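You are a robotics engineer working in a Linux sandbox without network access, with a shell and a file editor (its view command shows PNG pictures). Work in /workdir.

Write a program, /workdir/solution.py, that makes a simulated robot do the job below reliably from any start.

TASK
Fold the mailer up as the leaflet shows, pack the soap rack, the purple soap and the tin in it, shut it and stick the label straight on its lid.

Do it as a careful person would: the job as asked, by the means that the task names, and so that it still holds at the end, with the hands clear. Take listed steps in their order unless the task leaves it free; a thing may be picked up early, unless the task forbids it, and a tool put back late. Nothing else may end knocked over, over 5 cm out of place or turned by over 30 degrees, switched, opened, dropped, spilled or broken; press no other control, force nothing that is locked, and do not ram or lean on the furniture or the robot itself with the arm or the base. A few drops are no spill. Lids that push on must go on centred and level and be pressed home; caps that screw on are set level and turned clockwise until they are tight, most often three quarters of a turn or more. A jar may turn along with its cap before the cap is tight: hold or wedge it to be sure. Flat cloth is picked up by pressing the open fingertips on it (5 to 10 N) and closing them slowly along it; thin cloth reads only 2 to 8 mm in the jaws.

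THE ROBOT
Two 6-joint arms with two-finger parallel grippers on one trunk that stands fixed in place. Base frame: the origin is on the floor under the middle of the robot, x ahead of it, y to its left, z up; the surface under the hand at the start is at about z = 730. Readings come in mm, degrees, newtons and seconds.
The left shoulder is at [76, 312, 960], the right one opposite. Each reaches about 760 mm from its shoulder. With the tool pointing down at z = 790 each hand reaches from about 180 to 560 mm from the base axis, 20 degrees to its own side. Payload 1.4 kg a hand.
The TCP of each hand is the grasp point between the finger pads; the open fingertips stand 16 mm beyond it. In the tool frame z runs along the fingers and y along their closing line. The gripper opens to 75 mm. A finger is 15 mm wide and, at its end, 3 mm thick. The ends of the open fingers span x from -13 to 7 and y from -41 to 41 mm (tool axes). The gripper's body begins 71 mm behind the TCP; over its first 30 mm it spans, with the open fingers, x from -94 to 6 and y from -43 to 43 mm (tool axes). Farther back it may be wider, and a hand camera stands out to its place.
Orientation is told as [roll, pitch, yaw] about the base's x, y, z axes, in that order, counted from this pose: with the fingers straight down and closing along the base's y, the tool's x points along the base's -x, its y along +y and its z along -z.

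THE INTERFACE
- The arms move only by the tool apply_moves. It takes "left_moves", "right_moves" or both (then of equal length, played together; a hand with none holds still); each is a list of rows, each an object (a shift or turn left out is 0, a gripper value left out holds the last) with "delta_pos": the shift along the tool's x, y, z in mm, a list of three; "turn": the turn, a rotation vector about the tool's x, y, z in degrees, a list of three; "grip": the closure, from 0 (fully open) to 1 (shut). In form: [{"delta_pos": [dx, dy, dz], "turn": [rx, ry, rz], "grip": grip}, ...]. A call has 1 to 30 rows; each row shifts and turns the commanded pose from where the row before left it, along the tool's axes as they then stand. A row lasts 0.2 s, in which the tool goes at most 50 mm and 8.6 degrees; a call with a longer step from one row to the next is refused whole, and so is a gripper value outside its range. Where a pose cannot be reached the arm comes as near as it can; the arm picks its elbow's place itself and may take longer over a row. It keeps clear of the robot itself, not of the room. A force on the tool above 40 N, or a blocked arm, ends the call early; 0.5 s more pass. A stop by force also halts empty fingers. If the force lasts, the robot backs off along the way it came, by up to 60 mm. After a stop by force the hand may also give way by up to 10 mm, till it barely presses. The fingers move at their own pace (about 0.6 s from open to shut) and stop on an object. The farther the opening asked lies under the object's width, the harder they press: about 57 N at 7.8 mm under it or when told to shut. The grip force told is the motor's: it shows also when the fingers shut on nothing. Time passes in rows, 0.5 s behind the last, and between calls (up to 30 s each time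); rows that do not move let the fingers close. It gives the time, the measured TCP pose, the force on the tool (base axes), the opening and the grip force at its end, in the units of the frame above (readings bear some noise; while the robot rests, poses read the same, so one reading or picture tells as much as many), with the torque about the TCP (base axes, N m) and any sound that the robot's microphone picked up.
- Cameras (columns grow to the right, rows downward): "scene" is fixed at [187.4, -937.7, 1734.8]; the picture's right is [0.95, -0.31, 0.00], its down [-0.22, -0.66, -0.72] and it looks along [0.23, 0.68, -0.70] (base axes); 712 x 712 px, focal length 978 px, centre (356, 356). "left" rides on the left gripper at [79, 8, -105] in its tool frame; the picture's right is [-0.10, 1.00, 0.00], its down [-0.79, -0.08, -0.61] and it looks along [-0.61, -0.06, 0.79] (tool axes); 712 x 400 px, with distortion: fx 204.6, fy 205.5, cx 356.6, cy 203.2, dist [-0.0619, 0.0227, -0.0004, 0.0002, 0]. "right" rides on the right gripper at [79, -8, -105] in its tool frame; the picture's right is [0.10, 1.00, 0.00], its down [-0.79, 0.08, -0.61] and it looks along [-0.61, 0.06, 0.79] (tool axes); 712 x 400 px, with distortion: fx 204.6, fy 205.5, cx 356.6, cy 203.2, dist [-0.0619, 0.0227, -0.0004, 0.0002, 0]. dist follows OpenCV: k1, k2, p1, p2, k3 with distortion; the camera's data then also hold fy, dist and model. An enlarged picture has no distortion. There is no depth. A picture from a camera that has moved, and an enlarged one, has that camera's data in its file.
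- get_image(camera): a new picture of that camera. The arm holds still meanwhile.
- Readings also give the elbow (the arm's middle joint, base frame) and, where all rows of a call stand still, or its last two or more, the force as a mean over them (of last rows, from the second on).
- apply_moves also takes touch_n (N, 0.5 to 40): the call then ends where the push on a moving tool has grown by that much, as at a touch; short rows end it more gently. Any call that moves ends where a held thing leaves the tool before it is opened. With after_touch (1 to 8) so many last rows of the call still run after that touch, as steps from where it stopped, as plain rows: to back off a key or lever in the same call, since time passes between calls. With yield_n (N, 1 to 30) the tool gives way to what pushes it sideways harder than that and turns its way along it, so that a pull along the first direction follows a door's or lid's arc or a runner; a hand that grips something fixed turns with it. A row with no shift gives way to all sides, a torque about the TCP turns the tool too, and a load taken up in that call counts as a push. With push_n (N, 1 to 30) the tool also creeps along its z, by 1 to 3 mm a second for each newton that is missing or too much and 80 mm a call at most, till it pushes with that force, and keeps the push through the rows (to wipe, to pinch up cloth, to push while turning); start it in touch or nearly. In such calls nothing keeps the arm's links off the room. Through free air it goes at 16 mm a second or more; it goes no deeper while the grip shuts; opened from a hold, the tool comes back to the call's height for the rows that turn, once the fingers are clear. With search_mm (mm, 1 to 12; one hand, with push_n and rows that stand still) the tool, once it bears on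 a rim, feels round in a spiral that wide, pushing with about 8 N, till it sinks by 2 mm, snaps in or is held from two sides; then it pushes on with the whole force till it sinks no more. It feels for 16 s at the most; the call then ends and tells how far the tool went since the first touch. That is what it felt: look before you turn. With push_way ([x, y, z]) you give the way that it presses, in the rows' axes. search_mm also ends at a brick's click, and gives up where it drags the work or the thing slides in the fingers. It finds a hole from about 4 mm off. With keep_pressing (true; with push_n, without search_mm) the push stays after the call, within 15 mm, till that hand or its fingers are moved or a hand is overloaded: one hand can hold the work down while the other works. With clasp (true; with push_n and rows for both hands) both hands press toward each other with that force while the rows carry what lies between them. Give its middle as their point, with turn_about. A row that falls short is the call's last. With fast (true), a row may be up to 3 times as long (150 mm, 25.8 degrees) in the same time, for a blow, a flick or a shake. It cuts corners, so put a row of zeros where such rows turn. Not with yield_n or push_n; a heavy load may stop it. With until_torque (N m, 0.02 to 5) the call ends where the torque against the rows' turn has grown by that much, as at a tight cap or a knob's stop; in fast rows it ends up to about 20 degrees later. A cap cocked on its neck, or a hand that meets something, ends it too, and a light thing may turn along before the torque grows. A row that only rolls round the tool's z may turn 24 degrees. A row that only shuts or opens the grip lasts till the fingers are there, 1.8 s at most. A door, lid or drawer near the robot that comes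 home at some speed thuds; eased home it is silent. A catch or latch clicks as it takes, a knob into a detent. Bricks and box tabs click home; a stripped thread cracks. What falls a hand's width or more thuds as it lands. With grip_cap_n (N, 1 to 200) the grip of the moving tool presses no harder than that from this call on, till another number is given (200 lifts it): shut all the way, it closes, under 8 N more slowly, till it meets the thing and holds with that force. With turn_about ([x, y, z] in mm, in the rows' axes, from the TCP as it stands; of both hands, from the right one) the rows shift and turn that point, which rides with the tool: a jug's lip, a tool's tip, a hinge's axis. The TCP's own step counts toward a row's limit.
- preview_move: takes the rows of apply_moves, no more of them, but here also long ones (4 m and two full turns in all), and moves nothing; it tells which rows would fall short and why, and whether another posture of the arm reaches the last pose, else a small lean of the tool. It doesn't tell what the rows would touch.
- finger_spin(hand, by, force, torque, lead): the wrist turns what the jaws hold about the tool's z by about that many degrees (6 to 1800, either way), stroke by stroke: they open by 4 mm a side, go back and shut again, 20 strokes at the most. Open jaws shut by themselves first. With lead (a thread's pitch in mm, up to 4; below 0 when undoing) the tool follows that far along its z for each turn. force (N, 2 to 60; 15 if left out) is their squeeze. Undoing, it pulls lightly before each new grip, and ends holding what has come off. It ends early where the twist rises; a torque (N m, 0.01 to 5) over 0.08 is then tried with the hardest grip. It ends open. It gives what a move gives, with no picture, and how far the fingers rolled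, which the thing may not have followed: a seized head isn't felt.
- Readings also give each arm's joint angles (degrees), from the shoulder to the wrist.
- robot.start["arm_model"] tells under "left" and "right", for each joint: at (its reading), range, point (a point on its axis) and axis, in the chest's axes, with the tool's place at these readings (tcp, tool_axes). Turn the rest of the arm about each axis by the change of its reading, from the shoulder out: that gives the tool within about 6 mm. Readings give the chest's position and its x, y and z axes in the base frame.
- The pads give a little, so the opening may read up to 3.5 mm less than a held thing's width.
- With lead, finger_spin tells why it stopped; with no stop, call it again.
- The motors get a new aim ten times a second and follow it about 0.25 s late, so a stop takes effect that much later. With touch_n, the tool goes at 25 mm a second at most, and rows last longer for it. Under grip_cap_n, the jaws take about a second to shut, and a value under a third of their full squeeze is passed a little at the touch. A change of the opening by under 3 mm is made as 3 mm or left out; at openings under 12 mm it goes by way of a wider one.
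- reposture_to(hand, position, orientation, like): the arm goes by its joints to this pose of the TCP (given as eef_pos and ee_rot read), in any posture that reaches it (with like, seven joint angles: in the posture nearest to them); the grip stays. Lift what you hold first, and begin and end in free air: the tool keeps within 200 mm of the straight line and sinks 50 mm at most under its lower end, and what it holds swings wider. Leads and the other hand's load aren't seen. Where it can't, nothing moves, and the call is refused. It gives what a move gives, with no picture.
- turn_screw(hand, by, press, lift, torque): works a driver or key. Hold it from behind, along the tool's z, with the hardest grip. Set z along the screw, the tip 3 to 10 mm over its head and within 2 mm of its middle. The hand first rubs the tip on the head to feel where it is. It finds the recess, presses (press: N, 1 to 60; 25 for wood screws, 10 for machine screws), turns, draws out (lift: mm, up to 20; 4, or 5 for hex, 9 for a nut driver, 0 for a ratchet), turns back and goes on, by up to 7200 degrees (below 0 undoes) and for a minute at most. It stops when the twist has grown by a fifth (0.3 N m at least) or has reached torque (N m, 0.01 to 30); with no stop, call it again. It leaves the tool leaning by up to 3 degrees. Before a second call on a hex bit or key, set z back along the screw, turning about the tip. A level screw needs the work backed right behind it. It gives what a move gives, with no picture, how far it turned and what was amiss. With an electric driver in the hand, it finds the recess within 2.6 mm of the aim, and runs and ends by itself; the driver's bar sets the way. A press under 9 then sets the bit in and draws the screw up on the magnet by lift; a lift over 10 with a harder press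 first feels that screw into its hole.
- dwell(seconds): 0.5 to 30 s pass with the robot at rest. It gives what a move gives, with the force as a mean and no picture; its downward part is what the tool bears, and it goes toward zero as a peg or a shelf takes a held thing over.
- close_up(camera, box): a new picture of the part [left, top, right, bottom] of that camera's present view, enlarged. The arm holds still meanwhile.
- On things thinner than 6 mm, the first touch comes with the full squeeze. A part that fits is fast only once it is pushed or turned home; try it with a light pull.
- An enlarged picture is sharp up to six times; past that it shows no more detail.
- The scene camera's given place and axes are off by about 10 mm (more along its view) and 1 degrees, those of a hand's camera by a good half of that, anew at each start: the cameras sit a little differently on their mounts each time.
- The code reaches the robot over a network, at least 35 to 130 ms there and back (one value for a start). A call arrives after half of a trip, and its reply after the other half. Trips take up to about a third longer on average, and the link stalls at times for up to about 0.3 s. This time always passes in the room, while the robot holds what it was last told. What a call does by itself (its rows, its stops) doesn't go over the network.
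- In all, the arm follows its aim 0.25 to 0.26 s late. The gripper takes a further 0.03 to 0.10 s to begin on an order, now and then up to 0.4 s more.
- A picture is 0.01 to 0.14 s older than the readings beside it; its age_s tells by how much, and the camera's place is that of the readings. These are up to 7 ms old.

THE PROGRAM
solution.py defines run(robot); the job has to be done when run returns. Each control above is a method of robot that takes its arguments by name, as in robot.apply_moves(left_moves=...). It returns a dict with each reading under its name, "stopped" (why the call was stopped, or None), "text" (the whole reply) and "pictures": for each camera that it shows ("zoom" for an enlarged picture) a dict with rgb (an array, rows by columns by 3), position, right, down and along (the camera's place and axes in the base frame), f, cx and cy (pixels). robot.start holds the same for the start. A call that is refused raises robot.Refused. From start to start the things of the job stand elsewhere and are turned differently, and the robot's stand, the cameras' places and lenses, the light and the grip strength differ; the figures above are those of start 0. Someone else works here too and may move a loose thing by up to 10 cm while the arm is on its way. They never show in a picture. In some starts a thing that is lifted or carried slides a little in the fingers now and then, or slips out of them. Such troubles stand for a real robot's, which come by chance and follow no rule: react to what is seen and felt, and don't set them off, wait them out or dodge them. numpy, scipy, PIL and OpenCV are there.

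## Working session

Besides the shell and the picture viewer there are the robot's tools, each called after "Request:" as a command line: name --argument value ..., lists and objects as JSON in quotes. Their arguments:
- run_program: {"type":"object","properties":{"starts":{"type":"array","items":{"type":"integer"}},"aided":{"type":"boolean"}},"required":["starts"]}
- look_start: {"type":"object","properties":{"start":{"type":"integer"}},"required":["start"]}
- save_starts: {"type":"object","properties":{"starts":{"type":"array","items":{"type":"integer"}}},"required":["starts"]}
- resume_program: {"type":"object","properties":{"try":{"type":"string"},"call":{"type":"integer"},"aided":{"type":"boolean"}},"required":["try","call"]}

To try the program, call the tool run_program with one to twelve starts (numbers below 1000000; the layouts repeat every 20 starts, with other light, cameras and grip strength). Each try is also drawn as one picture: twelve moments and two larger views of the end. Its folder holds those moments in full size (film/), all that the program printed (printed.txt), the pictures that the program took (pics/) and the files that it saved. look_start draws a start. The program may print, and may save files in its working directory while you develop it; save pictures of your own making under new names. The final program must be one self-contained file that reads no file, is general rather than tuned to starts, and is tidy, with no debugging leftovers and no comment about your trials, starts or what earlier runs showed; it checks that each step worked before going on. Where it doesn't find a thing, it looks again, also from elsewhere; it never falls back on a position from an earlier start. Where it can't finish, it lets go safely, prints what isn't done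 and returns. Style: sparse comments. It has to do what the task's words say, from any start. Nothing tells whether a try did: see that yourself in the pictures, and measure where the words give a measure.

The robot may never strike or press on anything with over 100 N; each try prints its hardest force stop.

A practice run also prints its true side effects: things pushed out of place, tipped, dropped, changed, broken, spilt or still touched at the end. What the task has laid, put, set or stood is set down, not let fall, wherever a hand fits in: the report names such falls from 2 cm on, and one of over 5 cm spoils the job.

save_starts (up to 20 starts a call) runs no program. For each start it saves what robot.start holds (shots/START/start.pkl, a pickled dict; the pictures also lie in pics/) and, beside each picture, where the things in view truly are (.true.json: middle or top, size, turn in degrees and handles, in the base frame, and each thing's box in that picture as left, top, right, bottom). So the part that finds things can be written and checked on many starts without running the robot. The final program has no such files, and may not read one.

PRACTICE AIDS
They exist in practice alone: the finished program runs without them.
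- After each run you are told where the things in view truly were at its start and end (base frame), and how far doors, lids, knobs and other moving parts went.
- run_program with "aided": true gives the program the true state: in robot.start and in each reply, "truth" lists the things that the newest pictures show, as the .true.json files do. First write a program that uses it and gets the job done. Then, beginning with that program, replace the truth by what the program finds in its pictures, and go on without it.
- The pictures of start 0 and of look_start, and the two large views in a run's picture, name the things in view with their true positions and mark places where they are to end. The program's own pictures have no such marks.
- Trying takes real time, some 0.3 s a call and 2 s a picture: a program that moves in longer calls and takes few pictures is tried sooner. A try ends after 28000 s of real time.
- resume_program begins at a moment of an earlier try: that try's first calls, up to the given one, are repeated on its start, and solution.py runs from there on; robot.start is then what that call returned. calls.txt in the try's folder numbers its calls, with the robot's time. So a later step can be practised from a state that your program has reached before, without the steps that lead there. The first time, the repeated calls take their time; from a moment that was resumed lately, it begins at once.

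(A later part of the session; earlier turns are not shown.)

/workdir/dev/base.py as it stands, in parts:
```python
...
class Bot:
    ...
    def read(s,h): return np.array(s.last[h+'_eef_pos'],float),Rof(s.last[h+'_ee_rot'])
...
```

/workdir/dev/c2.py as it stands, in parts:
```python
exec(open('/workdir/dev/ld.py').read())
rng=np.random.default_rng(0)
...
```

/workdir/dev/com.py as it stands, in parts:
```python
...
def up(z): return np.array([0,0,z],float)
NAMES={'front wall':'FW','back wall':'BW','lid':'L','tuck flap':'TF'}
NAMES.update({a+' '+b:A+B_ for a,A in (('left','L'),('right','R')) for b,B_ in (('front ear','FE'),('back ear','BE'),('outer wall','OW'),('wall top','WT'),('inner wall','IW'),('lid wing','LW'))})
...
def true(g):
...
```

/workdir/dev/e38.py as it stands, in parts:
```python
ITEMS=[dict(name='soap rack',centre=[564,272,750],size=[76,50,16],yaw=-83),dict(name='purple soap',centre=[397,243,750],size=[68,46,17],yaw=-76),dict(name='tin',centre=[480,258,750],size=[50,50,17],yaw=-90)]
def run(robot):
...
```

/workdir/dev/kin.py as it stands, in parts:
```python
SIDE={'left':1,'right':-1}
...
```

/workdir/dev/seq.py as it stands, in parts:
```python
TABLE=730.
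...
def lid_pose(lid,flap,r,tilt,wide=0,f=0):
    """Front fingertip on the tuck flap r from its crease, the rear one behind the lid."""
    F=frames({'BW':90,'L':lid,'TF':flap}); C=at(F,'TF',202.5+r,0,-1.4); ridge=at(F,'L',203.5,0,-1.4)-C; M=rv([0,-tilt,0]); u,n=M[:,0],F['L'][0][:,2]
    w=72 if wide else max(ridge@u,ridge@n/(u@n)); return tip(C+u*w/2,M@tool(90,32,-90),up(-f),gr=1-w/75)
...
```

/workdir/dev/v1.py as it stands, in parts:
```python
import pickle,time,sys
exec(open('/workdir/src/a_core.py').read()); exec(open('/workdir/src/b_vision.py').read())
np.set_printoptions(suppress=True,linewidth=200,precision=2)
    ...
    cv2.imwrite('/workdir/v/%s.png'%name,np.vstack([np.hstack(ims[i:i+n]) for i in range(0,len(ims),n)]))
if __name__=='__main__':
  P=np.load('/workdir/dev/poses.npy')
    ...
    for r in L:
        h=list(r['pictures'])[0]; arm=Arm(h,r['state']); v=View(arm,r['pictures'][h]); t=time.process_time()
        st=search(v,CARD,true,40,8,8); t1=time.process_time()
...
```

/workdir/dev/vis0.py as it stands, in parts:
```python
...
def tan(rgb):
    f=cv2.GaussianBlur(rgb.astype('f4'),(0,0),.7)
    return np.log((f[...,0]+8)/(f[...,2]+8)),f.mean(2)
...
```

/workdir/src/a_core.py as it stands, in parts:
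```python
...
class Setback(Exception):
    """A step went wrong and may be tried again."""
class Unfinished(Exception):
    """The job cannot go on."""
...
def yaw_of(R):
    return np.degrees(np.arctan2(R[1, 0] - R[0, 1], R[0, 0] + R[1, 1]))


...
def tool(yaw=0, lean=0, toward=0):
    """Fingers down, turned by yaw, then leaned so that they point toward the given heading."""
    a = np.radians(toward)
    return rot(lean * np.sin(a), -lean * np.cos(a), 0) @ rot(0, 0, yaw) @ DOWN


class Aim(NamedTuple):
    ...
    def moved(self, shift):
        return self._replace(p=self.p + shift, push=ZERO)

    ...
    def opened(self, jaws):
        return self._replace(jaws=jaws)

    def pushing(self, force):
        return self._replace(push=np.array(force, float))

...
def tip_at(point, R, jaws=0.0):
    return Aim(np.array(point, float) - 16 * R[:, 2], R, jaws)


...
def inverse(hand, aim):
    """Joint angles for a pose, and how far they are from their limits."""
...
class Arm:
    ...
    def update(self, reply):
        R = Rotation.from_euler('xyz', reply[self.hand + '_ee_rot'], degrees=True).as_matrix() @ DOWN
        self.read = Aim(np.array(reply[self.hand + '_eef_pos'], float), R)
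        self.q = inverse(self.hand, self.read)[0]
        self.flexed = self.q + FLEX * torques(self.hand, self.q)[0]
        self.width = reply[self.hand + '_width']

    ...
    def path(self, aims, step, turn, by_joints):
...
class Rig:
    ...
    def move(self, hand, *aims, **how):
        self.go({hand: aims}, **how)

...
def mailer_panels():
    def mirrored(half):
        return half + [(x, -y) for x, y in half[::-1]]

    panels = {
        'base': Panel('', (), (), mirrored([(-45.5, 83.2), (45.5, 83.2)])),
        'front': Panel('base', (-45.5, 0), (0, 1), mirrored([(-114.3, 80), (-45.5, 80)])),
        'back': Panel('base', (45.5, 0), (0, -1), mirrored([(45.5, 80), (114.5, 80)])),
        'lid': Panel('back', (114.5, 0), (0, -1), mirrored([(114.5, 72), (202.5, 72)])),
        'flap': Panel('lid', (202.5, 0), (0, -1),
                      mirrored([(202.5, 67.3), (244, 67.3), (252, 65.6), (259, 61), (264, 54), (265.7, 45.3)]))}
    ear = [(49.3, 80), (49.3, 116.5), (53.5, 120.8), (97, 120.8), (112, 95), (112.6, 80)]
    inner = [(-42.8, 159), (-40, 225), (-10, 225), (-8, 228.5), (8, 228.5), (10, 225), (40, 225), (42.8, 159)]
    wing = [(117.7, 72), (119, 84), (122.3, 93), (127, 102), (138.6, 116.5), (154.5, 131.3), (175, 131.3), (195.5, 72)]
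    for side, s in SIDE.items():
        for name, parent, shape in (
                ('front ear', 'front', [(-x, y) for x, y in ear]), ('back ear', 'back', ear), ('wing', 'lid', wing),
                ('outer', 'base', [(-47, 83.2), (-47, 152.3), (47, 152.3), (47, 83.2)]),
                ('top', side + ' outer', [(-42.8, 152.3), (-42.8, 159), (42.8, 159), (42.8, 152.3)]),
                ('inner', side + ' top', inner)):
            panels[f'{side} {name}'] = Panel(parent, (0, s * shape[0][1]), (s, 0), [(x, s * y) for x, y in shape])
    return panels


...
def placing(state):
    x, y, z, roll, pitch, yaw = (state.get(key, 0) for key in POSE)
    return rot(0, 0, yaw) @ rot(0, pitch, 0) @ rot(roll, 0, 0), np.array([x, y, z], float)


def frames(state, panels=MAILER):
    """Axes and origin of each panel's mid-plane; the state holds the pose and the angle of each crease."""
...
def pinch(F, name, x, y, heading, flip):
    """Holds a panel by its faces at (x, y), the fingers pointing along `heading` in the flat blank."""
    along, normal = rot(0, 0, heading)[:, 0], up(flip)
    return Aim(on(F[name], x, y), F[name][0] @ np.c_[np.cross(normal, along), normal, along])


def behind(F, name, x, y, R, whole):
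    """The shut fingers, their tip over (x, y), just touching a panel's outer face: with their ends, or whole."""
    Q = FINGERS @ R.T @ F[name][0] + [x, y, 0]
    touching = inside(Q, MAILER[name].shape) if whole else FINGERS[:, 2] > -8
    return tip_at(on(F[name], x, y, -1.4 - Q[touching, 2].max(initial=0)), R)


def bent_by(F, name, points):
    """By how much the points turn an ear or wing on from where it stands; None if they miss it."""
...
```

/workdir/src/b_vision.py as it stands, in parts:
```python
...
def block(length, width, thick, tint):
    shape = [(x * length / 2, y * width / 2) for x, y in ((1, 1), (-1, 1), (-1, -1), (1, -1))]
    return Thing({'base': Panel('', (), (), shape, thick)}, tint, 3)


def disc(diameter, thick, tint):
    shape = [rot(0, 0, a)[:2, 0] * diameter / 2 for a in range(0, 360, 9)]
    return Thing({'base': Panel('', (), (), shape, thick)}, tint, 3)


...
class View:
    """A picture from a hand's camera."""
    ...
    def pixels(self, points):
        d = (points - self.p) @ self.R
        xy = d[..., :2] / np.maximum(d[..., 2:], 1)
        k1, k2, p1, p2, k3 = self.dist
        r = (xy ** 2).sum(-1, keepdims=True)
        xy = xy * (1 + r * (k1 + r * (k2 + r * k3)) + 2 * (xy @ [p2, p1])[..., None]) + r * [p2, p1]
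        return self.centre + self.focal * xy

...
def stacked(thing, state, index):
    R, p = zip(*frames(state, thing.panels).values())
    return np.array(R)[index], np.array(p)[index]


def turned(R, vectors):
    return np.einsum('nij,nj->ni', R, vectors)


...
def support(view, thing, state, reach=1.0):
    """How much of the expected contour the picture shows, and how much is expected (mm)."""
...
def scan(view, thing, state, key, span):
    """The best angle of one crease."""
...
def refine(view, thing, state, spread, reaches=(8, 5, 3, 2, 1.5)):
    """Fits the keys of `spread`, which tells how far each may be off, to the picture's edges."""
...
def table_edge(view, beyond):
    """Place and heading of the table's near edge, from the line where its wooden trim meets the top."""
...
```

View /workdir/v/m.png

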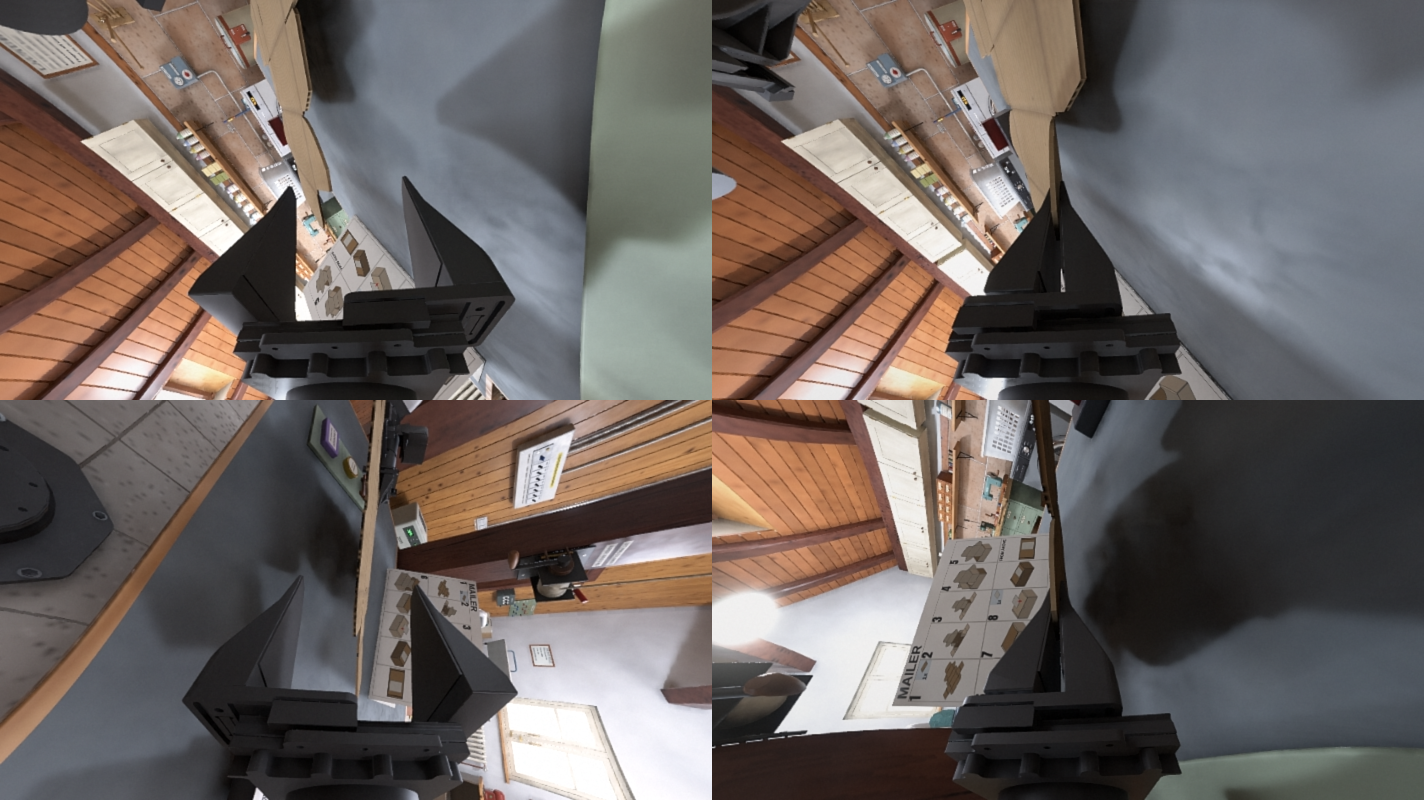

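```bash
cd /workdir && cat > src/c_job.py <<'E'

# ---------------------------------------------------------------- hand poses in the mailer's frame

def straddle(s, y, z, jaws, lean, tilt):
    """Open jaws across a side wall, the inner fingertip at (0, y, z)."""
    R = rot(0, -tilt, 0) @ tool(0, lean, -90 * s)
    return tip_at([0, s * y, z] + R[:, 1] * s * jaws / 2, R, jaws)


def astride(x, z, tilt, jaws, force):
    """Jaws open from front to back, the rear fingertip at (x, 0, z)."""
    M = rot(0, -tilt, 0)
    return tip_at([x, 0, z] - M[:, 0] * jaws / 2, M @ tool(90, 32, -90), jaws).pushing(up(-force))


def on_flap(lid, flap, r, tilt, force, jaws=None):
    """The front fingertip on the tuck flap, r from its crease; the rear one just behind the lid."""
    F = frames({'back': 90, 'lid': lid, 'flap': flap})
    contact, way, normal = on(F['flap'], 202.5 + r, 0, -1.4), rot(0, -tilt, 0)[:, 0], F['lid'][0][:, 2]
    ridge = on(F['lid'], 203.5, 0, -1.4) - contact
    jaws = jaws or max(ridge @ way, ridge @ normal / (way @ normal))
    return astride(*(contact + way * jaws)[::2], tilt, jaws, force)


def in_air(t):
    """The mailer between two hands: the front wall is bent and let back, then the back wall."""
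    keys = ('front', 'back', 'lid', 'left wing', 'x', 'y', 'z', 'yaw', 'pitch', 'roll')
    stages = [(8, 0, 0, 4, 432, -62, 880, 34, 26, 13), (35, 30, 15, 6, 402, -85, 840, 24, 20, 3),
              (90, 35, 5, 4, 365, -94, 830, 17, -7, 0), (151, 34, 0, 3, 335, -94, 830, 10, -33, 0),
              (90, 60, 0, 6, 365, -85, 840, 17, 0, 0), (72, 105, -15, 5, 355, -94, 850, 11, 17, -2),
              (62, 157, -43, 7, 355, -95, 850, 7, 37, -2), (88, 86, -38, -9, 369, -95, 840, 21, -2, 0)]
    return {key: np.interp(t, range(len(stages)), values) for key, values in zip(keys, zip(*stages))}


def lying(x, y, yaw, z=TABLE):
    return {'x': x, 'y': y, 'z': z, 'yaw': yaw}


def placed(aim, state):
    R, p = placing(state)
    return Aim(p + R @ aim.p, R @ aim.R, aim.jaws, R @ aim.push)


# ---------------------------------------------------------------- the job

VIEWS = {'left': [(360, -20, 900, 0, 0, 0), (420, 20, 830, -90, 30, 45), (340, 20, 830, -90, 45, -90),
                  (460, 20, 830, -90, 45, -90), (460, 20, 790, 30, 45, 45), (380, -20, 830, 60, 45, 0),
                  (380, 20, 830, 60, 45, -90)],
         'right': [(360, -120, 900, 0, 0, 0), (460, -120, 830, 30, 15, 45), (460, -70, 880, 90, 30, -45),
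                   (340, -160, 830, 90, 45, 45), (340, -160, 880, -90, 30, 45), (460, -160, 830, -90, 45, 90),
                   (460, -20, 880, -60, 30, -45)]}
GOODS = {'soap rack': (block(76, 50, 16, (2, -1, -1)), 50), 'purple soap': (block(68, 46, 17, (0, -2, 2)), 46),
         'tin': (disc(50, 17, (0, 1.2, -1.2)), 50)}
LABEL = block(75, 60, 0.3, (0, 0, 2.5))
BOARD, FEEDER, LID = TABLE + 12, TABLE + 75.3, TABLE + 71.8
LABEL_PLACE = (0, -21)
LOOSE = {'back': 3, 'lid': 8, 'flap': 6, 'left wing': 6, 'right wing': 6}
FLAT = {'x': 20, 'y': 20, 'z': 1.5, 'yaw': 10}


class Job(Rig):
    def __init__(self, robot):
        super().__init__(robot)
        self.box = lying(400, -50, 0)
        self.edge = self.holder = self.tie = self.grasps = None
        self.stack = 3

    def at(self, aim):
        return placed(aim, self.box)

    def way(self, *vector):
        return placing(self.box)[0] @ vector

    def travel(self, hand, aim, hold=1):
        if np.linalg.norm(np.c_[aim.p, 50 * aim.R] - np.c_[self.arms[hand].goal.p, 50 * self.arms[hand].goal.R]) > 3:
            self.move(hand, aim, by_joints=True, step=35, turn=8, hold=hold)

    def rest(self, *hands):
        self.go({hand: [tip_at((300, SIDE[hand] * 330, 950), DOWN)] for hand in hands}, by_joints=True, step=35, turn=8)

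    # ---- looking

    def view(self, hand, thing=None, state=None, margin=30):
        """The camera's whole picture, or the part round a thing, enlarged."""
        arm = self.arms[hand]
        if thing is None:
            return View(arm, self.robot.get_image(camera=hand)['pictures'][hand])
        R, p = stacked(thing, state, thing.index)
        camera = self.cameras[hand]
        camera.joints = arm.flexed
        camera.p, camera.R = camera.pose(arm.errors)
        uv = camera.pixels(p + turned(R, thing.rim))
        pad = margin * camera.focal[0] / np.linalg.norm(p - camera.p, axis=1).min()
        low, high = np.maximum(uv.min(0) - pad, 0), np.minimum(uv.max(0) + pad, [712, 400])
        if (high - low < 20).any() or (high - low > [500, 280]).any():
            return self.view(hand)
        return View(arm, self.robot.close_up(camera=hand, box=[*map(int, low), *map(int, high)])['pictures']['zoom'])

    def track(self):
        """The mailer goes where the hand that holds it has gone."""
        if self.holder:
            pose = self.arms[self.holder].pose
            turn = yaw_of(pose.R @ self.tie.R.T)
            x, y, _ = pose.p + rot(0, 0, turn) @ (placing(self.box)[1] - self.tie.p)
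            self.box.update(x=x, y=y, yaw=self.box['yaw'] + turn)
            self.tie = pose

    def hold(self, hand):
        self.holder, self.tie = hand, self.arms[hand].pose

    def perch(self, hand, x=-22, y=90):
        level = lying(self.box['x'], self.box['y'], np.clip(self.box['yaw'], -20, 20))
        return placed(tip_at((x, SIDE[hand] * y, 225), tool(0, 22, 0)), level)

    def measure(self, view, state, creases):
        spread = {**FLAT, **LOOSE}
        state = refine(view, CARD, search(view, CARD, state, 12, 4, 4), spread, (6, 4))
        for name, span in creases.items():
            state = scan(view, CARD, state, name, span)
        state = refine(view, CARD, state, {**spread, **dict.fromkeys(creases, 6)})
        return {**state, 'z': TABLE}, quality(view, CARD, state)

    def look(self, hand, creases=None):
        """Measures the mailer from above; `creases` tells which angles are in doubt, and by how much."""
        for x, y in ((-22, 90), (-40, 150), (20, 40)):
            self.travel(hand, self.perch(hand, x, y), hold=2)
            self.track()
            state, score = self.measure(self.view(hand, CARD, self.box), self.box, creases or {})
            if score < 0.6 and not self.holder:
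                wide = self.view(hand)
                guess = search(wide, CARD, self.box, 144, 45, 8)
                state, score = max((state, score), self.measure(wide, guess, creases or {}), key=lambda fit: fit[1])
            if score > 0.45:
                self.box = state
                return
        raise Unfinished('the mailer cannot be made out')

    def confirm(self, hand, thing, state):
        """Checks from close by that a thing still lies where it was seen."""
        view = self.view(hand)
        here = support(view, thing, refine(view, thing, state, {'x': 4, 'y': 4, 'yaw': 3}, (5, 3, 2)), 2)
        if here[0] < 0.3 * here[1]:
            raise Setback('it has been moved')

    def find(self, hand, thing, guess, span, turn, stands):
        """Seeks a thing from each of the stands in turn."""
        for stand in stands:
            self.travel(hand, stand, hold=2)
            wide = self.view(hand)
            state = search(wide, thing, search(wide, thing, guess, span, turn, 6), 9, min(turn, 12), 3)
            view = self.view(hand, thing, state)
            state = refine(view, thing, state, {'x': 20, 'y': 20, 'z': 2, 'yaw': 20 if turn else 0.01})
            if quality(view, thing, state) > 0.6:
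                return state
        return None

    def calibrate(self):
        """Looks at the flat blank from many sides to learn where the hands truly are."""
        self.cameras = {hand: View(arm, self.robot.start['pictures'][hand]) for hand, arm in self.arms.items()}
        sightings = []
        self.rest(*SIDE)
        for hand, stands in VIEWS.items():
            for stand in stands:
                self.travel(hand, tip_at(stand[:3], tool(*stand[3:])), hold=2)
                view = self.view(hand)
                state = search(view, CARD, self.box, *((40, 8, 8) if sightings else (150, 70, 10)))
                state = refine(view, CARD, state, {'x': 60, 'y': 60, 'z': 40, 'roll': 10, 'pitch': 10, 'yaw': 15},
                               (20, 14, 8, 5, 3, 2, 1.5))
                if quality(view, CARD, state) > 0.55:
                    sightings.append((view, state))
                    errors, self.box, misfit = calibrate(sightings, lying(state['x'], state['y'], state['yaw']))
                    for name, arm in self.arms.items():
                        arm.errors = errors[name]
            self.travel(hand, tip_at(stands[0][:3], DOWN))
            self.rest(hand)
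        if min(sum(view.hand == hand for view, _ in sightings) for hand in SIDE) < 4 or misfit > 1.4:
            raise Setback('the views of the blank disagree')
        view = sightings[0][0]
        view.p, view.R = view.pose(errors[view.hand])
        self.edge = table_edge(view, self.box['x'])

    # ---- front and back wall

    def over_edge(self):
        """How far the table's edge lies in front of the mailer's middle."""
        return (placing(self.box)[1] - [self.edge[0], 0, 0]) @ rot(0, 0, self.edge[1])[:, 0]

    def drag(self):
        """Two fingers behind the side walls draw the blank's front wall over the table's edge."""
        def fingers(x, y, z, *states, push=ZERO):
            return {hand: [placed(tip_at((x, s * y, z), tool(0, 30, 0)).pushing(push), state) for state in states]
                    for hand, s in SIDE.items()}

        self.look('left')
        if 32 < self.over_edge() < 52 and abs(self.box['yaw'] - self.edge[1]) < 6:
            return
        start = np.array([self.box[key] for key in ('x', 'y', 'yaw')])
        end = np.array([self.edge[0] + 40 + 80 * np.tan(np.radians(self.edge[1])), -80, self.edge[1]])
        self.go(fingers(68, 135, 70, self.box), by_joints=True)
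        self.confirm('right', CARD, self.box)
        self.go(fingers(68, 135, 16, self.box), **EXACT)
        self.go(fingers(68, 135, 3, self.box, push=up(-3)), step=5, gain=0.8)
        self.go(fingers(55, 127, 3, *(lying(*k) for k in np.linspace(start, end, 7)), push=(-2, 0, -3)),
                step=10, turn=3, gain=0.8)
        self.box.update(lying(*end + [8, 0, 0]))
        self.go(fingers(60, 135, 60, self.box), step=15)
        self.look('right')
        if not 28 < self.over_edge() < 58:
            raise Setback('the blank is not at the edge')

    def pinched(self, hand, name):
        if not 1.2 < self.arms[hand].width < 4.5:
            raise Setback(f'the {hand} hand does not hold the {name}')

    def see_saw(self):
        """Pressing the overhang down lifts the lid, so that its left wing can be pinched."""
        pivot = np.array([-self.over_edge(), 0, 0])
        finger = tip_at((-98, -25, 2.8), tool(90, 10, 180))
        wing = Aim(on(frames({})['left wing'], 160, 104), pinch(frames({'left wing': 26}), 'left wing', 0, 0, -98, -1).R)
        wing = self.at(wing.turned(rot(0, -18, 0), pivot).moved(up(2)))
        beside = wing.moved(wing.R[:, 2] * [-85, -85, 0]).opened(75)
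        self.go({'right': [self.at(finger.moved(up(50)))], 'left': [beside.moved(up(50))]}, by_joints=True)
        self.go({'right': [self.at(finger.moved(up(10)))], 'left': [beside]})
        self.move('right', *(self.at(tip_at(pivot + rot(0, -a, 0) @ (finger.tip - pivot), finger.R)) for a in (0, 9, 18)),
                  step=4, **EXACT)
        self.move('left', wing.opened(75), step=10, **EXACT)
        self.move('left', wing, hold=4, gain=0.8)
        self.pinched('left', 'wing')
        self.move('right', self.at(finger.moved(up(60))), self.at(finger.moved([40, -130, 150])))

    def hand_over(self):
        """Lifts the blank by the wing and gives its front wall to the right hand."""
        wing, front = ('left wing', 160, 107, -96, -1), ('front', -100, -45, 32, 1)
        left = self.arms['left']
        self.travel('right', tip_at((380, -230, 1020), tool(30, 15, 30)))
        self.move('left', left.goal.turned(rot(0, 12, 0), left.goal.p).moved([30, 0, 40]),
                  pinch(frames(in_air(0)), *wing), step=12, turn=4, hold=2)
        self.pinched('left', 'wing')
        view, state = self.view('right'), {**in_air(0), 'front': 0, 'z': in_air(0)['z'] - 6}
        spread = {'x': 20, 'y': 20, 'z': 10, 'roll': 5, 'pitch': 5, 'yaw': 8, 'back': 2, 'lid': 2, 'left wing': 3}
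        state = refine(view, CARD, search(view, CARD, state, 30, 12, 6), spread, (12, 8, 5, 3, 2, 1.5))
        if quality(view, CARD, state) < 0.4:
            raise Setback('the blank does not hang as it should')
        F = frames(state)
        R, p = F['left wing']
        (x, y, _), along = (left.pose.p - p) @ R, left.pose.R[:, 2] @ R
        self.grasps = {'left': ('left wing', x, y, np.degrees(np.arctan2(along[1], along[0])), -1), 'right': front}
        aim = pinch(frames({**state, 'front': 4}), *front).opened(75)
        self.travel('right', aim.back(70).moved([0, -60, 0]))
        self.move('right', aim.back(70))
        self.move('right', aim, step=10, gain=0.8)
        self.move('right', aim.opened(0), hold=4, gain=0)
        self.pinched('right', 'front wall')

    def bend_walls(self):
        """Card springs back, so each wall is bent as far as it goes and kept there."""
        for a, b, seconds in ((0, 1, 0), (1, 3, 5), (3, 6, 5), (6, 7, 0)):
            stages = [frames(in_air(t)) for t in np.linspace(a, b, (b - a) * 6 + 1)]
            self.go({hand: [pinch(F, *grasp) for F in stages[a > 0:]] for hand, grasp in self.grasps.items()},
                    step=15, turn=7, hold=0, chunk=3, settle=3, gain=0.8)
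            for hand in SIDE:
                self.pinched(hand, 'mailer')
            if seconds:
                self.wait(seconds)
        wing = self.arms['left'].goal.opened(75)
        self.move('left', wing, hold=3, gain=0.8)
        self.move('left', wing.back(70), wing.back(130).moved(up(30)).opened(0))
        self.box = {**lying(400, -70, 0), 'front': 88, 'back': 72, 'lid': -27}
        self.set_down('right', pinch(frames(self.box), *self.grasps['right']))
        self.look('left', {'back': 15, 'lid': 15})
        if self.box['back'] < 55:
            raise Unfinished('the back wall does not stay up')

    def set_down(self, hand, aim):
        self.move(hand, aim.moved(up(20)), step=12, turn=4, **EXACT)
        self.move(hand, aim, aim.pushing(up(-9)), step=5, gain=0.8)
        self.pinched(hand, 'front wall')
        self.holder, self.tie = hand, aim

    def carry(self, x, y, yaw):
        self.track()
        pose, origin = self.arms[self.holder].pose, placing(self.box)[1]
        aim = pose.turned(rot(0, 0, yaw - self.box['yaw']), origin).moved([x, y, TABLE] - origin)
        self.move(self.holder, pose.moved(up(20)), step=12, turn=4, hold=0)
        self.box.update(x=x, y=y, yaw=yaw)
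        self.set_down(self.holder, aim)
        self.look(OTHER[self.holder])

    def change_hands(self, hand):
        """The free hand pinches the front wall, and the other lets it go."""
        s, other = SIDE[hand], self.arms[OTHER[hand]]
        aim = pinch(frames(self.box), 'front', -103, s * 42, -s * 45, s)
        self.travel(hand, aim.moved(self.way(0, s * 40, 70)).opened(22))
        self.move(hand, aim.moved(self.way(0, s * 10, 35)).opened(22), aim.opened(22), step=12, **EXACT)
        self.move(hand, aim, hold=4, gain=0.8)
        self.pinched(hand, 'front wall')
        self.track()
        self.hold(hand)
        away = other.goal.moved(ZERO).opened(26)
        self.move(other.hand, away, hold=3)
        self.move(other.hand, away.back(60), away.back(60).moved([0, -s * 60, 50]).opened(0))
        self.move(hand, aim.pushing(up(-9)), gain=0)

    # ---- ears, side walls, flap and wings

    def sweep(self, hand, name, shape, finger, start, end, seconds):
        """Pushes an ear or wing round its crease, along its normal and just hard enough to keep it moving."""
        angle, force = start, 1
        for _ in range(30):
            aim = min(angle + 18, end)
            normal = frames(shape((angle + aim) / 2))[name][0][:, 2]
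            self.move(hand, self.at(finger(aim).pushing(normal * force)), step=20, turn=8, hold=0, gain=0)
            self.track()
            pose, (R, p) = self.arms[hand].pose, placing(self.box)
            gained = bent_by(frames(shape(angle)), name, (pose.tip + FINGERS @ pose.R.T - p) @ R)
            if gained is None:
                break
            angle += gained
            if angle > end - 5:
                break
            force = np.clip(force + 0.075 * np.clip(aim - angle - 4, -16, 16), 0, 9)
        self.wait(seconds)
        back = [self.at(finger(a)) for a in (125, 100, 75) if a < angle] or [self.arms[hand].goal]
        self.move(hand, *back, back[-1].moved(self.way(0, SIDE[hand] * 55, 50)), step=10)
        return angle

    def ear(self, hand, wall):
        s, end, name = SIDE[hand], 1 if wall == 'back' else -1, f'{hand} {wall} ear'
        loose = wall == 'back' and self.box['back'] < 84

        def shape(angle):
            return {wall: np.interp(angle, (90, 150), (82, 72)) if loose else 89, name: angle}

        def finger(angle):
            R = tool(72 * s, 32, s * (end * np.interp(angle, (0, 150), (-5, 22 if end > 0 else 10)) - 90))
            return behind(frames(shape(angle)), name, 63.5 if end > 0 else -79.5, s * 108, R, False)

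        self.travel(hand, self.at(finger(-30).moved([0, s * 60, 70])))
        self.move(hand, self.at(finger(-30)), **EXACT)
        reached = self.sweep(hand, name, shape, finger, -10, 152, 2)
        self.box[name] = max(reached * 2 / 3 - 15, 0)
        self.look(hand, {name: 45, 'back': 15} if loose else {name: 45})
        if reached < 130:
            raise Setback(f'the {name} is not folded in')

    def side_wall(self, hand):
        """Scoops up the side, rolls it over the ears and presses its tab into the slot."""
        s, holder = SIDE[hand], OTHER[hand]

        def jaws(*rows):
            return [self.at(straddle(s, *row)) for row in rows]

        flat = self.arms[holder].goal.moved(ZERO)
        roll, reach = (12, 228) if s > 0 else (-16, -85)
        raised = flat.turned(rot(*self.way(roll, 0, 0)), placing(self.box)[1] + self.way(0, -reach, 0))
        self.travel(hand, *jaws((260, 130, 0, 55, 0)))
        self.go({holder: [raised], hand: jaws((260, 60, 0, 55, 0))}, step=10)
        self.move(hand, *jaws((200, 48, 0, 58, 0)), step=10)
        self.go({holder: [flat, flat.pushing(up(-10))], hand: jaws((190, 58, 0, 58, 0))}, step=8)
        self.track()
        self.move(hand, *jaws((165, 80, 0, 58, 0), (125, 105, 0, 58, 5), (85, 112, 10, 55, 10), (60, 105, 40, 48, 15),
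                              (45, 78, 49, 35, 22), (46, 60, 44, 25, 25)),
                  step=8, turn=4, hold=0, chunk=3, settle=1, gain=0.8)
        clicks = self.clicks
        self.move(hand, *jaws((44, 48, 44, 12, 24), (42, 34, 45, 6, 22), (42, 23, 45, 2, 22)), step=6, turn=4, gain=0.8)
        self.move(hand, *jaws((53, 22, 33, 0, 22), (63, 22, 23, 0, 22), (72, 22, 13, 0, 22)), step=5, hold=2, gain=0.8)
        shut = jaws((75, 22, 9.5, 0, 22))[0].opened(0)
        self.move(hand, shut, hold=5, gain=0.8, grip_cap_n=6)
        self.move(hand, shut.pushing(up(-16)), hold=2, gain=0.8)
        self.move(hand, shut)
        self.move(hand, *jaws((70, 22, 20, 0, 22)), hold=2, grip_cap_n=200)
        self.move(hand, *jaws((70, 95, 20, 0, 22)))
        if self.clicks == clicks:
            raise Unfinished(f'the tab of the {hand} wall has not clicked home')
        self.box.update({f'{hand} {name}': 90 for name in ('front ear', 'back ear', 'outer', 'top', 'inner')})

    def seat(self, hand):
        """Presses the top of a side wall level."""
        self.track()
        top = self.at(tip_at((0, SIDE[hand] * 60, 68.5), tool(SIDE[hand] * 70, 36, -90 * SIDE[hand])))
        self.move(hand, top.moved(up(35)))
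        self.move(hand, top.moved(up(10)), **EXACT)
        self.move(hand, top, top.pushing(up(-10)), step=5, hold=2, gain=0)
        self.move(hand, top, top.moved(up(30)), step=10)
        self.look(hand, {'back': 15})

    def lock_back(self):
        """Pushes the back wall upright, till its ear catches under the side wall's top."""
        def finger(back, y, gap):
            point = on(frames({'back': back, 'lid': -27})['lid'], 138, y, -gap)
            return self.at(tip_at((*point[:2], max(point[2], 40)), tool(60, 55, -100)))

        grasp, ahead = self.arms['right'].goal, self.way(1, 0, 0)
        for force in (4, 6, 8):
            if self.box['back'] > 85:
                break
            back = self.box['back'] - 6
            self.travel('left', finger(back, 165, 30).moved(up(40)))
            self.move('left', finger(back, 165, 30))
            self.move('left', finger(back, 62, 22), step=12)
            self.move('left', *(finger(b, 62, 10) for b in np.linspace(back, 90, 4)), step=8, gain=0.8)
            for f in (force / 2, force):
                self.go({'left': [finger(90, 62, 10).pushing(-f * ahead)], 'right': [grasp.pushing(f * ahead + up(-9))]},
                        hold=3)
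            self.go({'left': [finger(90, 62, 10), finger(90, 62, 30), finger(90, 165, 35)],
                     'right': [grasp.pushing(up(-9))]}, step=12)
            self.box['back'] = 84
            self.look('left', {'back': 15, 'lid': 12})
        if self.box['back'] <= 85:
            raise Unfinished('the back wall does not lock')

    def flap(self):
        def grasp(**angles):
            return pinch(frames({**self.box, **angles}), 'flap', 246, -40, 135, 1)

        lid, start = self.box['lid'], self.box['flap']
        self.travel('right', grasp().back(70).opened(75))
        self.move('right', grasp().opened(75), step=15, gain=0.8)
        self.move('right', grasp(), hold=4, gain=0.8)
        self.pinched('right', 'tuck flap')
        self.move('right', *(grasp(lid=np.interp(u, (0.2, 1), (lid, -70)), flap=start + (146 - start) * u)
                             for u in np.linspace(0, 1, 13)[1:]), step=15, turn=7, hold=0, chunk=4, **EXACT)
        self.wait(3)
        eased = grasp(lid=-45, flap=85)
        self.move('right', grasp(lid=-62, flap=118), eased, step=15, turn=7)
        self.move('right', eased.opened(37), hold=3)
        self.move('right', eased.back(70).opened(37))
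        self.box.update(lid=-37, flap=83)
        self.look('right', {'lid': 15, 'flap': 30})
        if self.box['flap'] < 70:
            raise Setback('the tuck flap springs back too far')

    def wing(self, hand):
        """Bends a wing till it rests square to the lid; otherwise it would land on the side wall."""
        s, name, end = SIDE[hand], hand + ' wing', 159

        def shape(angle):
            lid = self.box['lid']
            return {'back': 90, name: angle,
                    'lid': np.interp(angle, (-10, 20, 70, 100, 150), (lid, *0.6 * lid - np.array([0, 0, 5, 18])))}

        def finger(angle):
            yaw, lean, toward, y = (np.interp(angle, (0, 30, 60, 85, 120, 150), values) for values in (
                (30, 30, 30, 30, 35, 40), (58, 52, 44, 42, 44, 48), (100, 72, 45, 35, 40, 45),
                (108, 108, 108, 112, 114, 114)))
            return behind(frames(shape(angle)), name, 162, s * y, tool(s * yaw, lean, -s * toward), True)

        for _ in range(4):
            start = min(self.box[name] - 25, 50)
            self.travel(hand, self.at(finger(start).moved([0, s * 70, 30])))
            self.move(hand, self.at(finger(start)), **EXACT)
            reached = self.sweep(hand, name, shape, finger, start + 15, end, 5)
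            self.box[name] = max(self.box[name], reached * 2 / 3 - 15)
            self.look(hand, {'lid': 12, name: 36})
            if self.box[name] > 86.5:
                return
            end += 4 * (reached > end - 10)
        raise Unfinished(f'the {name} springs back too far')

    def release(self):
        hand, grasp = self.holder, self.arms[self.holder].goal.moved(ZERO)
        self.move(hand, grasp)
        self.track()
        self.holder = None
        self.move(hand, grasp.opened(22), hold=3)
        self.move(hand, grasp.moved(up(45)).opened(22), grasp.moved([-20, SIDE[hand] * 60, 90]).opened(22), step=15)
        self.rest(hand)

    # ---- packing, shutting and labelling

    def pack(self, name):
        thing, wide = GOODS[name]
        grip, arm = tool(0, 27, 0), self.arms['left']
        stands = [tip_at((430, 255, 910), tool(0, 10, 0)), tip_at((480, 220, 930), tool(0, 20, 30))]
        item = self.find('left', thing, lying(450, 250, 0, BOARD), 204, 0 if name == 'tin' else 90, stands)
        if item is None:
            raise Unfinished(f'the {name} cannot be found')
        aim = placed(tip_at((5, 0, 3), grip, wide + 20), item)
        self.travel('left', aim.moved(up(70)))
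        self.confirm('left', thing, item)
        self.move('left', aim.moved(up(22)), **EXACT)
        self.move('left', aim, step=8, gain=0.8)
        self.move('left', aim.opened(0), hold=6, gain=0, grip_cap_n=15)
        self.holds(name, wide)

        def over(x, y, z, jaws=0):
            return self.at(tip_at((x + 5, y, z + 3), grip, jaws))

        self.move('left', aim.moved(up(60)).opened(0), step=15)
        self.travel('left', over(-30, 150, 110))
        self.move('left', over(-30, 0, 100), over(0, 0, 90))
        self.holds(name, wide)
        self.confirm('left', CARD, self.box)
        self.move('left', over(0, 0, 78), **EXACT)
        self.move('left', over(0, 0, 55), over(4, 0, self.stack + 6), step=8, chunk=4, **EXACT)
        self.move('left', over(4, 0, self.stack - 1), step=3, hold=2, gain=0)
        self.move('left', over(4, 0, self.stack, wide + 7), hold=3, gain=0, grip_cap_n=200)
        self.move('left', *(over(x, 0, z, wide + 7) for x, z in ((3, self.stack + 20), (-15, 90), (-35, 110))), step=12)
        self.stack += thing.panels['base'].thick
        self.look('left')

    def holds(self, name, wide):
        if abs(self.arms['left'].width - wide + 1) > 4:
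            raise Setback(f'the {name} is not in the fingers')

    def shut(self):
        """One finger bends the flap in while the other draws the lid forward, till the flap is behind the front wall."""
        lid, flap = self.box['lid'], self.box['flap']
        self.move('left', self.at(tip_at((-45, 130, 200), tool(50, 27, -50), 72)),
                  self.at(on_flap(lid, flap - 20, 48, 20, 0, 72).moved([0, 110, 0])))
        self.move('left', self.at(on_flap(lid, flap - 15, 48, 20, 0, 72)), **EXACT)
        for row in ((lid, 92, 48, 20, 1.5, 72), (-24, 104, 48, 8, 2.5, 72), (-17, 120, 46, 0, 4, 72), (-17, 120, 46, 0, 4),
                    (0, 116, 46, 0, 4), (15, 116, 45, 0, 4), (30, 118, 44, 5, 4), (42, 124, 42, 12, 4),
                    (50, 127, 41, 18, 4), (58, 127, 40, 22, 4)):
            self.move('left', self.at(on_flap(*row)), step=8, hold=1 if row[0] < 30 else 8, gain=0.4)
        for row in ((8, 87, 18, 41, 6), (6, 82, 13, 41, 6), (3, 81, 8, 52, 6), (0, 80, 6, 66, 6), (-2, 75, 6, 66, 8),
                    (-4, 70, 6, 66, 10)):
            self.move('left', self.at(astride(*row)), step=5, hold=2, gain=0.4)
        self.wait(3)
        self.move('left', self.at(astride(-4, 71, 6, 66, 0)), self.at(astride(-4, 125, 6, 66, 0)), step=8)
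        self.box.update(lid=60, flap=108)
        self.look('left', {'lid': 30, 'flap': 30})
        if self.box['lid'] < 48:
            raise Setback('the flap has not gone in')

    def press_lid(self):
        finger = self.at(tip_at((-30, 0, 70), tool(90, 10, -90)))
        self.travel('left', finger.moved(up(90)))
        self.move('left', finger.moved(up(50)), **EXACT)
        for z, force in ((12, 3), (4, 6), (0, 10)):
            self.move('left', finger.moved(up(z)).pushing(up(-force)), step=6, gain=0)
        self.wait(3)
        self.move('left', finger, finger.moved(up(60)), step=8)
        self.box.update(lid=88, flap=90)
        self.look('left', {'lid': 30})
        if self.box['lid'] < 86:
            raise Setback('the lid does not stay shut')

    def take_label(self):
        """Pinches the end that overhangs the feeder and peels the label off."""
        stands = [tip_at((430, -385, 950), tool(0, 10, 0)), tip_at((470, -330, 980), tool(0, 15, -30))]
        label = self.find('right', LABEL, lying(450, -390, 0, FEEDER), 132, 40, stands)
        if label is None:
            raise Unfinished('the label cannot be found')

        def fingers(x, z, jaws=0):
            return placed(label_grip(x, 0, z, jaws), label)

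        self.travel('right', fingers(-55, 40, 32))
        self.move('right', fingers(-52, 0, 32), **EXACT)
        self.move('right', fingers(-28, 0, 32), step=6, **EXACT)
        self.move('right', fingers(-28, 0), hold=4, gain=0)
        self.move('right', *(fingers(x, z) for x, z in ((-26, 8), (-23, 18), (-18, 30), (-12, 45), (-12, 70))), step=5)

    def stick_label(self):
        """Sets the label's far edge on the lid, lowers the rest and presses it on."""
        x, y = LABEL_PLACE
        beside = self.at(tip_at((-10, 120, 150), tool(-80, 25, -90)))
        self.travel('left', beside)
        aim = self.at(label_grip(x - 12, y, 135))
        self.travel('right', aim)
        self.move('right', aim, **EXACT)
        hand = self.arms['right'].pose
        x0, y0, z0 = hand.tip + self.way(19, 0, -21)
        guess = {**lying(x0, y0, self.box['yaw'], z0), 'pitch': 41}
        view = self.view('left', LABEL, guess)
        label = refine(view, LABEL, search(view, LABEL, guess, 12, 10, 3),
                       {'x': 10, 'y': 10, 'z': 5, 'yaw': 10, 'pitch': 5, 'roll': 3})
        if quality(view, LABEL, label) < 0.45:
            raise Setback('the label is not in the fingers')
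        edge = on(placing(label), 37.5, 0)
        goal = placing(self.box)[1] + self.way(x + 36, y, LID - TABLE)
        aim = hand.turned(rot(0, 0, self.box['yaw'] - label['yaw']), edge).moved(goal - edge)
        arm = aim.tip - goal
        self.move('right', aim.moved(up(10)), **EXACT)
        for angle in (0, 9, 18, 27, label['pitch'] - 12):
            lowered = aim.moved(rot(*self.way(0, -angle, 0)) @ arm - arm - up(2))
            self.move('right', lowered, step=5, gain=0.8, settle=1)
        self.press_label(x + 22, y, True)
        self.move('right', lowered.opened(11), hold=3)
        self.move('right', *(lowered.moved(self.way(-dx, 0, dz)).opened(11) for dx, dz in ((6, -2), (26, -4), (41, 8))),
                  step=4)
        self.move('right', lowered.moved(self.way(-45, -100, 60)))
        self.rest('right')
        for dx, dy in ((20, 0), (0, 0), (-25, 0), (-25, 18), (-25, -18), (25, -18), (25, 18), (0, 0))[1:]:
            self.press_label(x + dx, y + dy)
        self.look('left')

    def press_label(self, x, y, stay=False):
        finger = self.at(tip_at((x, y, LID - TABLE), tool(-60, 30, -110)))
        if stay:
            self.move('left', finger.moved(self.way(0, 80, 60)))
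        else:
            self.move('left', self.arms['left'].goal.moved(up(14)), step=8)
        self.move('left', finger.moved(up(14)), **EXACT)
        self.move('left', finger, finger.pushing(up(-6)), step=5, hold=2, gain=0)

    def plan(self):
        return [
            ('finding the blank', self.calibrate),
            ('drawing the blank to the edge', self.drag),
            ('picking the blank up', self.see_saw),
            ('taking it in both hands', self.hand_over),
            ('the front and back wall', self.bend_walls),
            ('the left front ear', lambda: self.ear('left', 'front')),
            ('the left back ear', lambda: self.ear('left', 'back')),
            ('the left wall', lambda: self.side_wall('left')),
            ('levelling the left wall', lambda: self.seat('left')),
            ('locking the back wall', self.lock_back),
            ('changing hands', lambda: self.change_hands('left')),
            ('moving the mailer left', lambda: self.carry(400, 40, 0)),
            ('the right front ear', lambda: self.ear('right', 'front')),
            ('the right back ear', lambda: self.ear('right', 'back')),
            ('the right wall', lambda: self.side_wall('right')),
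            ('levelling the right wall', lambda: self.seat('right')),
            ('turning the mailer', lambda: self.carry(392, 40, -15)),
            ('the tuck flap', self.flap),
            ('the right wing', lambda: self.wing('right')),
            ('changing hands again', lambda: self.change_hands('right')),
            ('the left wing', lambda: self.wing('left')),
            ('letting the mailer go', self.release),
            *((f'packing the {name}', lambda name=name: self.pack(name)) for name in GOODS),
            ('tucking the flap in', self.shut),
            ('pressing the lid home', self.press_lid),
            ('taking the label', self.take_label),
            ('sticking the label on', self.stick_label),
            ('clearing the hands', lambda: self.rest(*SIDE))]


def label_grip(x, y, z, jaws=0):
    return tip_at((x, y, z), rot(0, 38, 0) @ rot(0, 0, -8) @ tool(90, 90, 0), jaws)
E
cat > dev/fake.py <<'E'
"""kinematic dry run: reach, body, table, hands gap and card clearance of each go()"""
import sys,json,types
old={}; exec(open('/workdir/dev/ld.py').read(),old)
for f in ('a_core','b_vision','c_job'): exec(open('/workdir/src/%s.py'%f).read())
np.set_printoptions(suppress=True,linewidth=200,precision=1)
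N={'front':'FW','back':'BW','lid':'L','flap':'TF','base':'base'}
N.update({a+' '+b:A+B for a,A in (('left','L'),('right','R')) for b,B in (('front ear','FE'),('back ear','BE'),('outer','OW'),('top','WT'),('inner','IW'),('wing','LW'))})
def truth(s):
    T={}
    for c in ['scene','right','left']:
        for t in json.load(open(f'/workdir/shots/{s}/pics/000_{c}.true.json'))['things']: T[t['name']]=t
    return T
class Fake(Job):
    def __init__(s,n,verbose):
        import pickle
        st=pickle.load(open(f'/workdir/shots/{n}/start.pkl','rb')); s.T=truth(n); s.verbose=verbose; s.rows=0; s.calls=0; s.worst={}
        super().__init__(types.SimpleNamespace(start=st)); s.lay=n
        for a in s.arms.values(): s.put(a,a.goal)
    def put(s,a,aim):
        a.goal=aim; a.flexed=a.q=inverse(a.hand,aim)[0]; a.width=aim.jaws
    def go(s,ways,step=25,turn=6,hold=1,by_joints=False,**k):
        P={h:s.arms[h].path(w,step,turn,by_joints) for h,w in ways.items()}; n=max(map(len,P.values())); s.rows+=n+hold+3
        m=b=z=z2=g=999; cl={}; F={N[k]:v for k,v in frames(s.box).items()}
        for i in range(n):
            for h,p in P.items():
                a=p[min(i,len(p)-1)]; s.put(s.arms[h],a); c=old['chk'](h,a.p,a.R,a.jaws); m,b,z,z2=min(m,c[0]),min(b,c[1]),min(z,c[2]),min(z2,c[3])
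                if h!=s.holder and (by_joints or s.verbose>1):
                    for k,v in old['clear'](h,a.p,a.R,a.jaws,F,15).items(): cl[k]=min(cl.get(k,99),v)
            L,R=s.arms['left'],s.arms['right']; g=min(g,old['gap'](L.q,R.q,L.width,R.width)[0])
        f=sys._getframe(1)
        while f.f_code.co_name in ('move','travel','rest'): f=f.f_back
        bad=m<4 or b<5 or g<25 or z2<15 or (by_joints and (cl or z<25))
        if bad or s.verbose>2: print(s.lay,'%s:%d'%(f.f_code.co_name,f.f_lineno),''.join(h[0] for h in P),'J'*by_joints,'n%d m%.0f b%.0f z%.0f,%.0f g%.0f'%(n,m,b,z,z2,g),cl)
    def wait(s,t): s.rows+=t*5
    def view(s,*a,**k): return types.SimpleNamespace(hand=a[0],pose=lambda e:(0,0))
    def pinched(s,*a): pass
    def holds(s,*a): pass
    def confirm(s,*a): pass
    def measure(s,v,state,c): return {'flap':0,'lid':0,'back':0,'left wing':0,'right wing':0,**state,**({'back':88} if state.get('back')==84 else {})},1
    def find(s,hand,thing,guess,span,turn,stands):
        for a in stands[:1]: s.travel(hand,a)
        t=s.T['label' if thing is LABEL else [k for k in GOODS if GOODS[k][0] is thing][0]]
        return {**guess,**lying(*t['centre'][:2],(t['yaw']+180)%180-90 if turn else 0,guess['z'])}
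    def calibrate(s):
        m=s.T['mailer']; s.box=lying(*m['centre'][:2],m['yaw']+90); s.edge=(273,0); s.rest(*SIDE)
        for hand,stands in VIEWS.items():
            for st in stands+stands[:1]: s.travel(hand,tip_at(st[:3],tool(*st[3:])))
            s.rest(hand)
    def side_wall(s,h):
        s.__class__.clicks=property(lambda s:s.rows,lambda s,v:None); super().side_wall(h)
search=refine=lambda v,t,state,*a:state
quality=lambda *a:1
if __name__=='__main__':
    for n in map(int,sys.argv[3:]):
        J=Fake(n,int(sys.argv[1])); plan=J.plan()
        for i,(name,step) in enumerate(plan):
            if i not in eval(sys.argv[2]):
                J.verbose,v=0,J.verbose; o=sys.stdout; sys.stdout=open('/dev/null','w')
                if i<max(eval(sys.argv[2])): step()
                sys.stdout=o; J.verbose=v; continue
            try: step()
            except Setback as e: print(n,name,'SETBACK',e)
        print(n,'time',J.rows*.2)
E
python3 dev/fake.py 1 'range(40)' 1
```

```text
1 calibrate:47 r J n23 m15 b-5 z88,125 g399 {}
1 bend_walls:267 l  n6 m-1 b132 z162,120 g197 {}
1 lock_back:398 l J n13 m22 b172 z55,99 g106 {'LLW': 10}
1 look:126 l J n13 m25 b169 z51,95 g105 {'LLW': 5}
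1 ear:338 r J n12 m29 b168 z87,135 g109 {'RLW': 15}
1 flap:417 r J n14 m-8 b172 z194,231 g81 {}
1 flap:418 r  n5 m2 b287 z152,188 g102 {}
1 wing:450 r J n11 m25 b158 z75,121 g103 {'RLW': -1}
1 change_hands:294 r  n8 m42 b106 z42,69 g20 {}
1 change_hands:295 r  n1 m45 b113 z42,69 g19 {}
1 change_hands:300 l  n3 m37 b144 z42,69 g21 {}
1 the left wing SETBACK out of the left arm's reach
1 look:126 l J n13 m28 b153 z124,176 g328 {'L': 10, 'TF': 9}
1 stick_label:561 r J n15 m27 b98 z114,172 g-22 {}
1 stick_label:581 r  n13 m26 b32 z77,120 g11 {}
1 stick_label:583 r  n5 m29 b36 z103,142 g21 {}
1 look:126 l J n10 m29 b180 z86,170 g278 {'L': 11}
1 time 635.6
```

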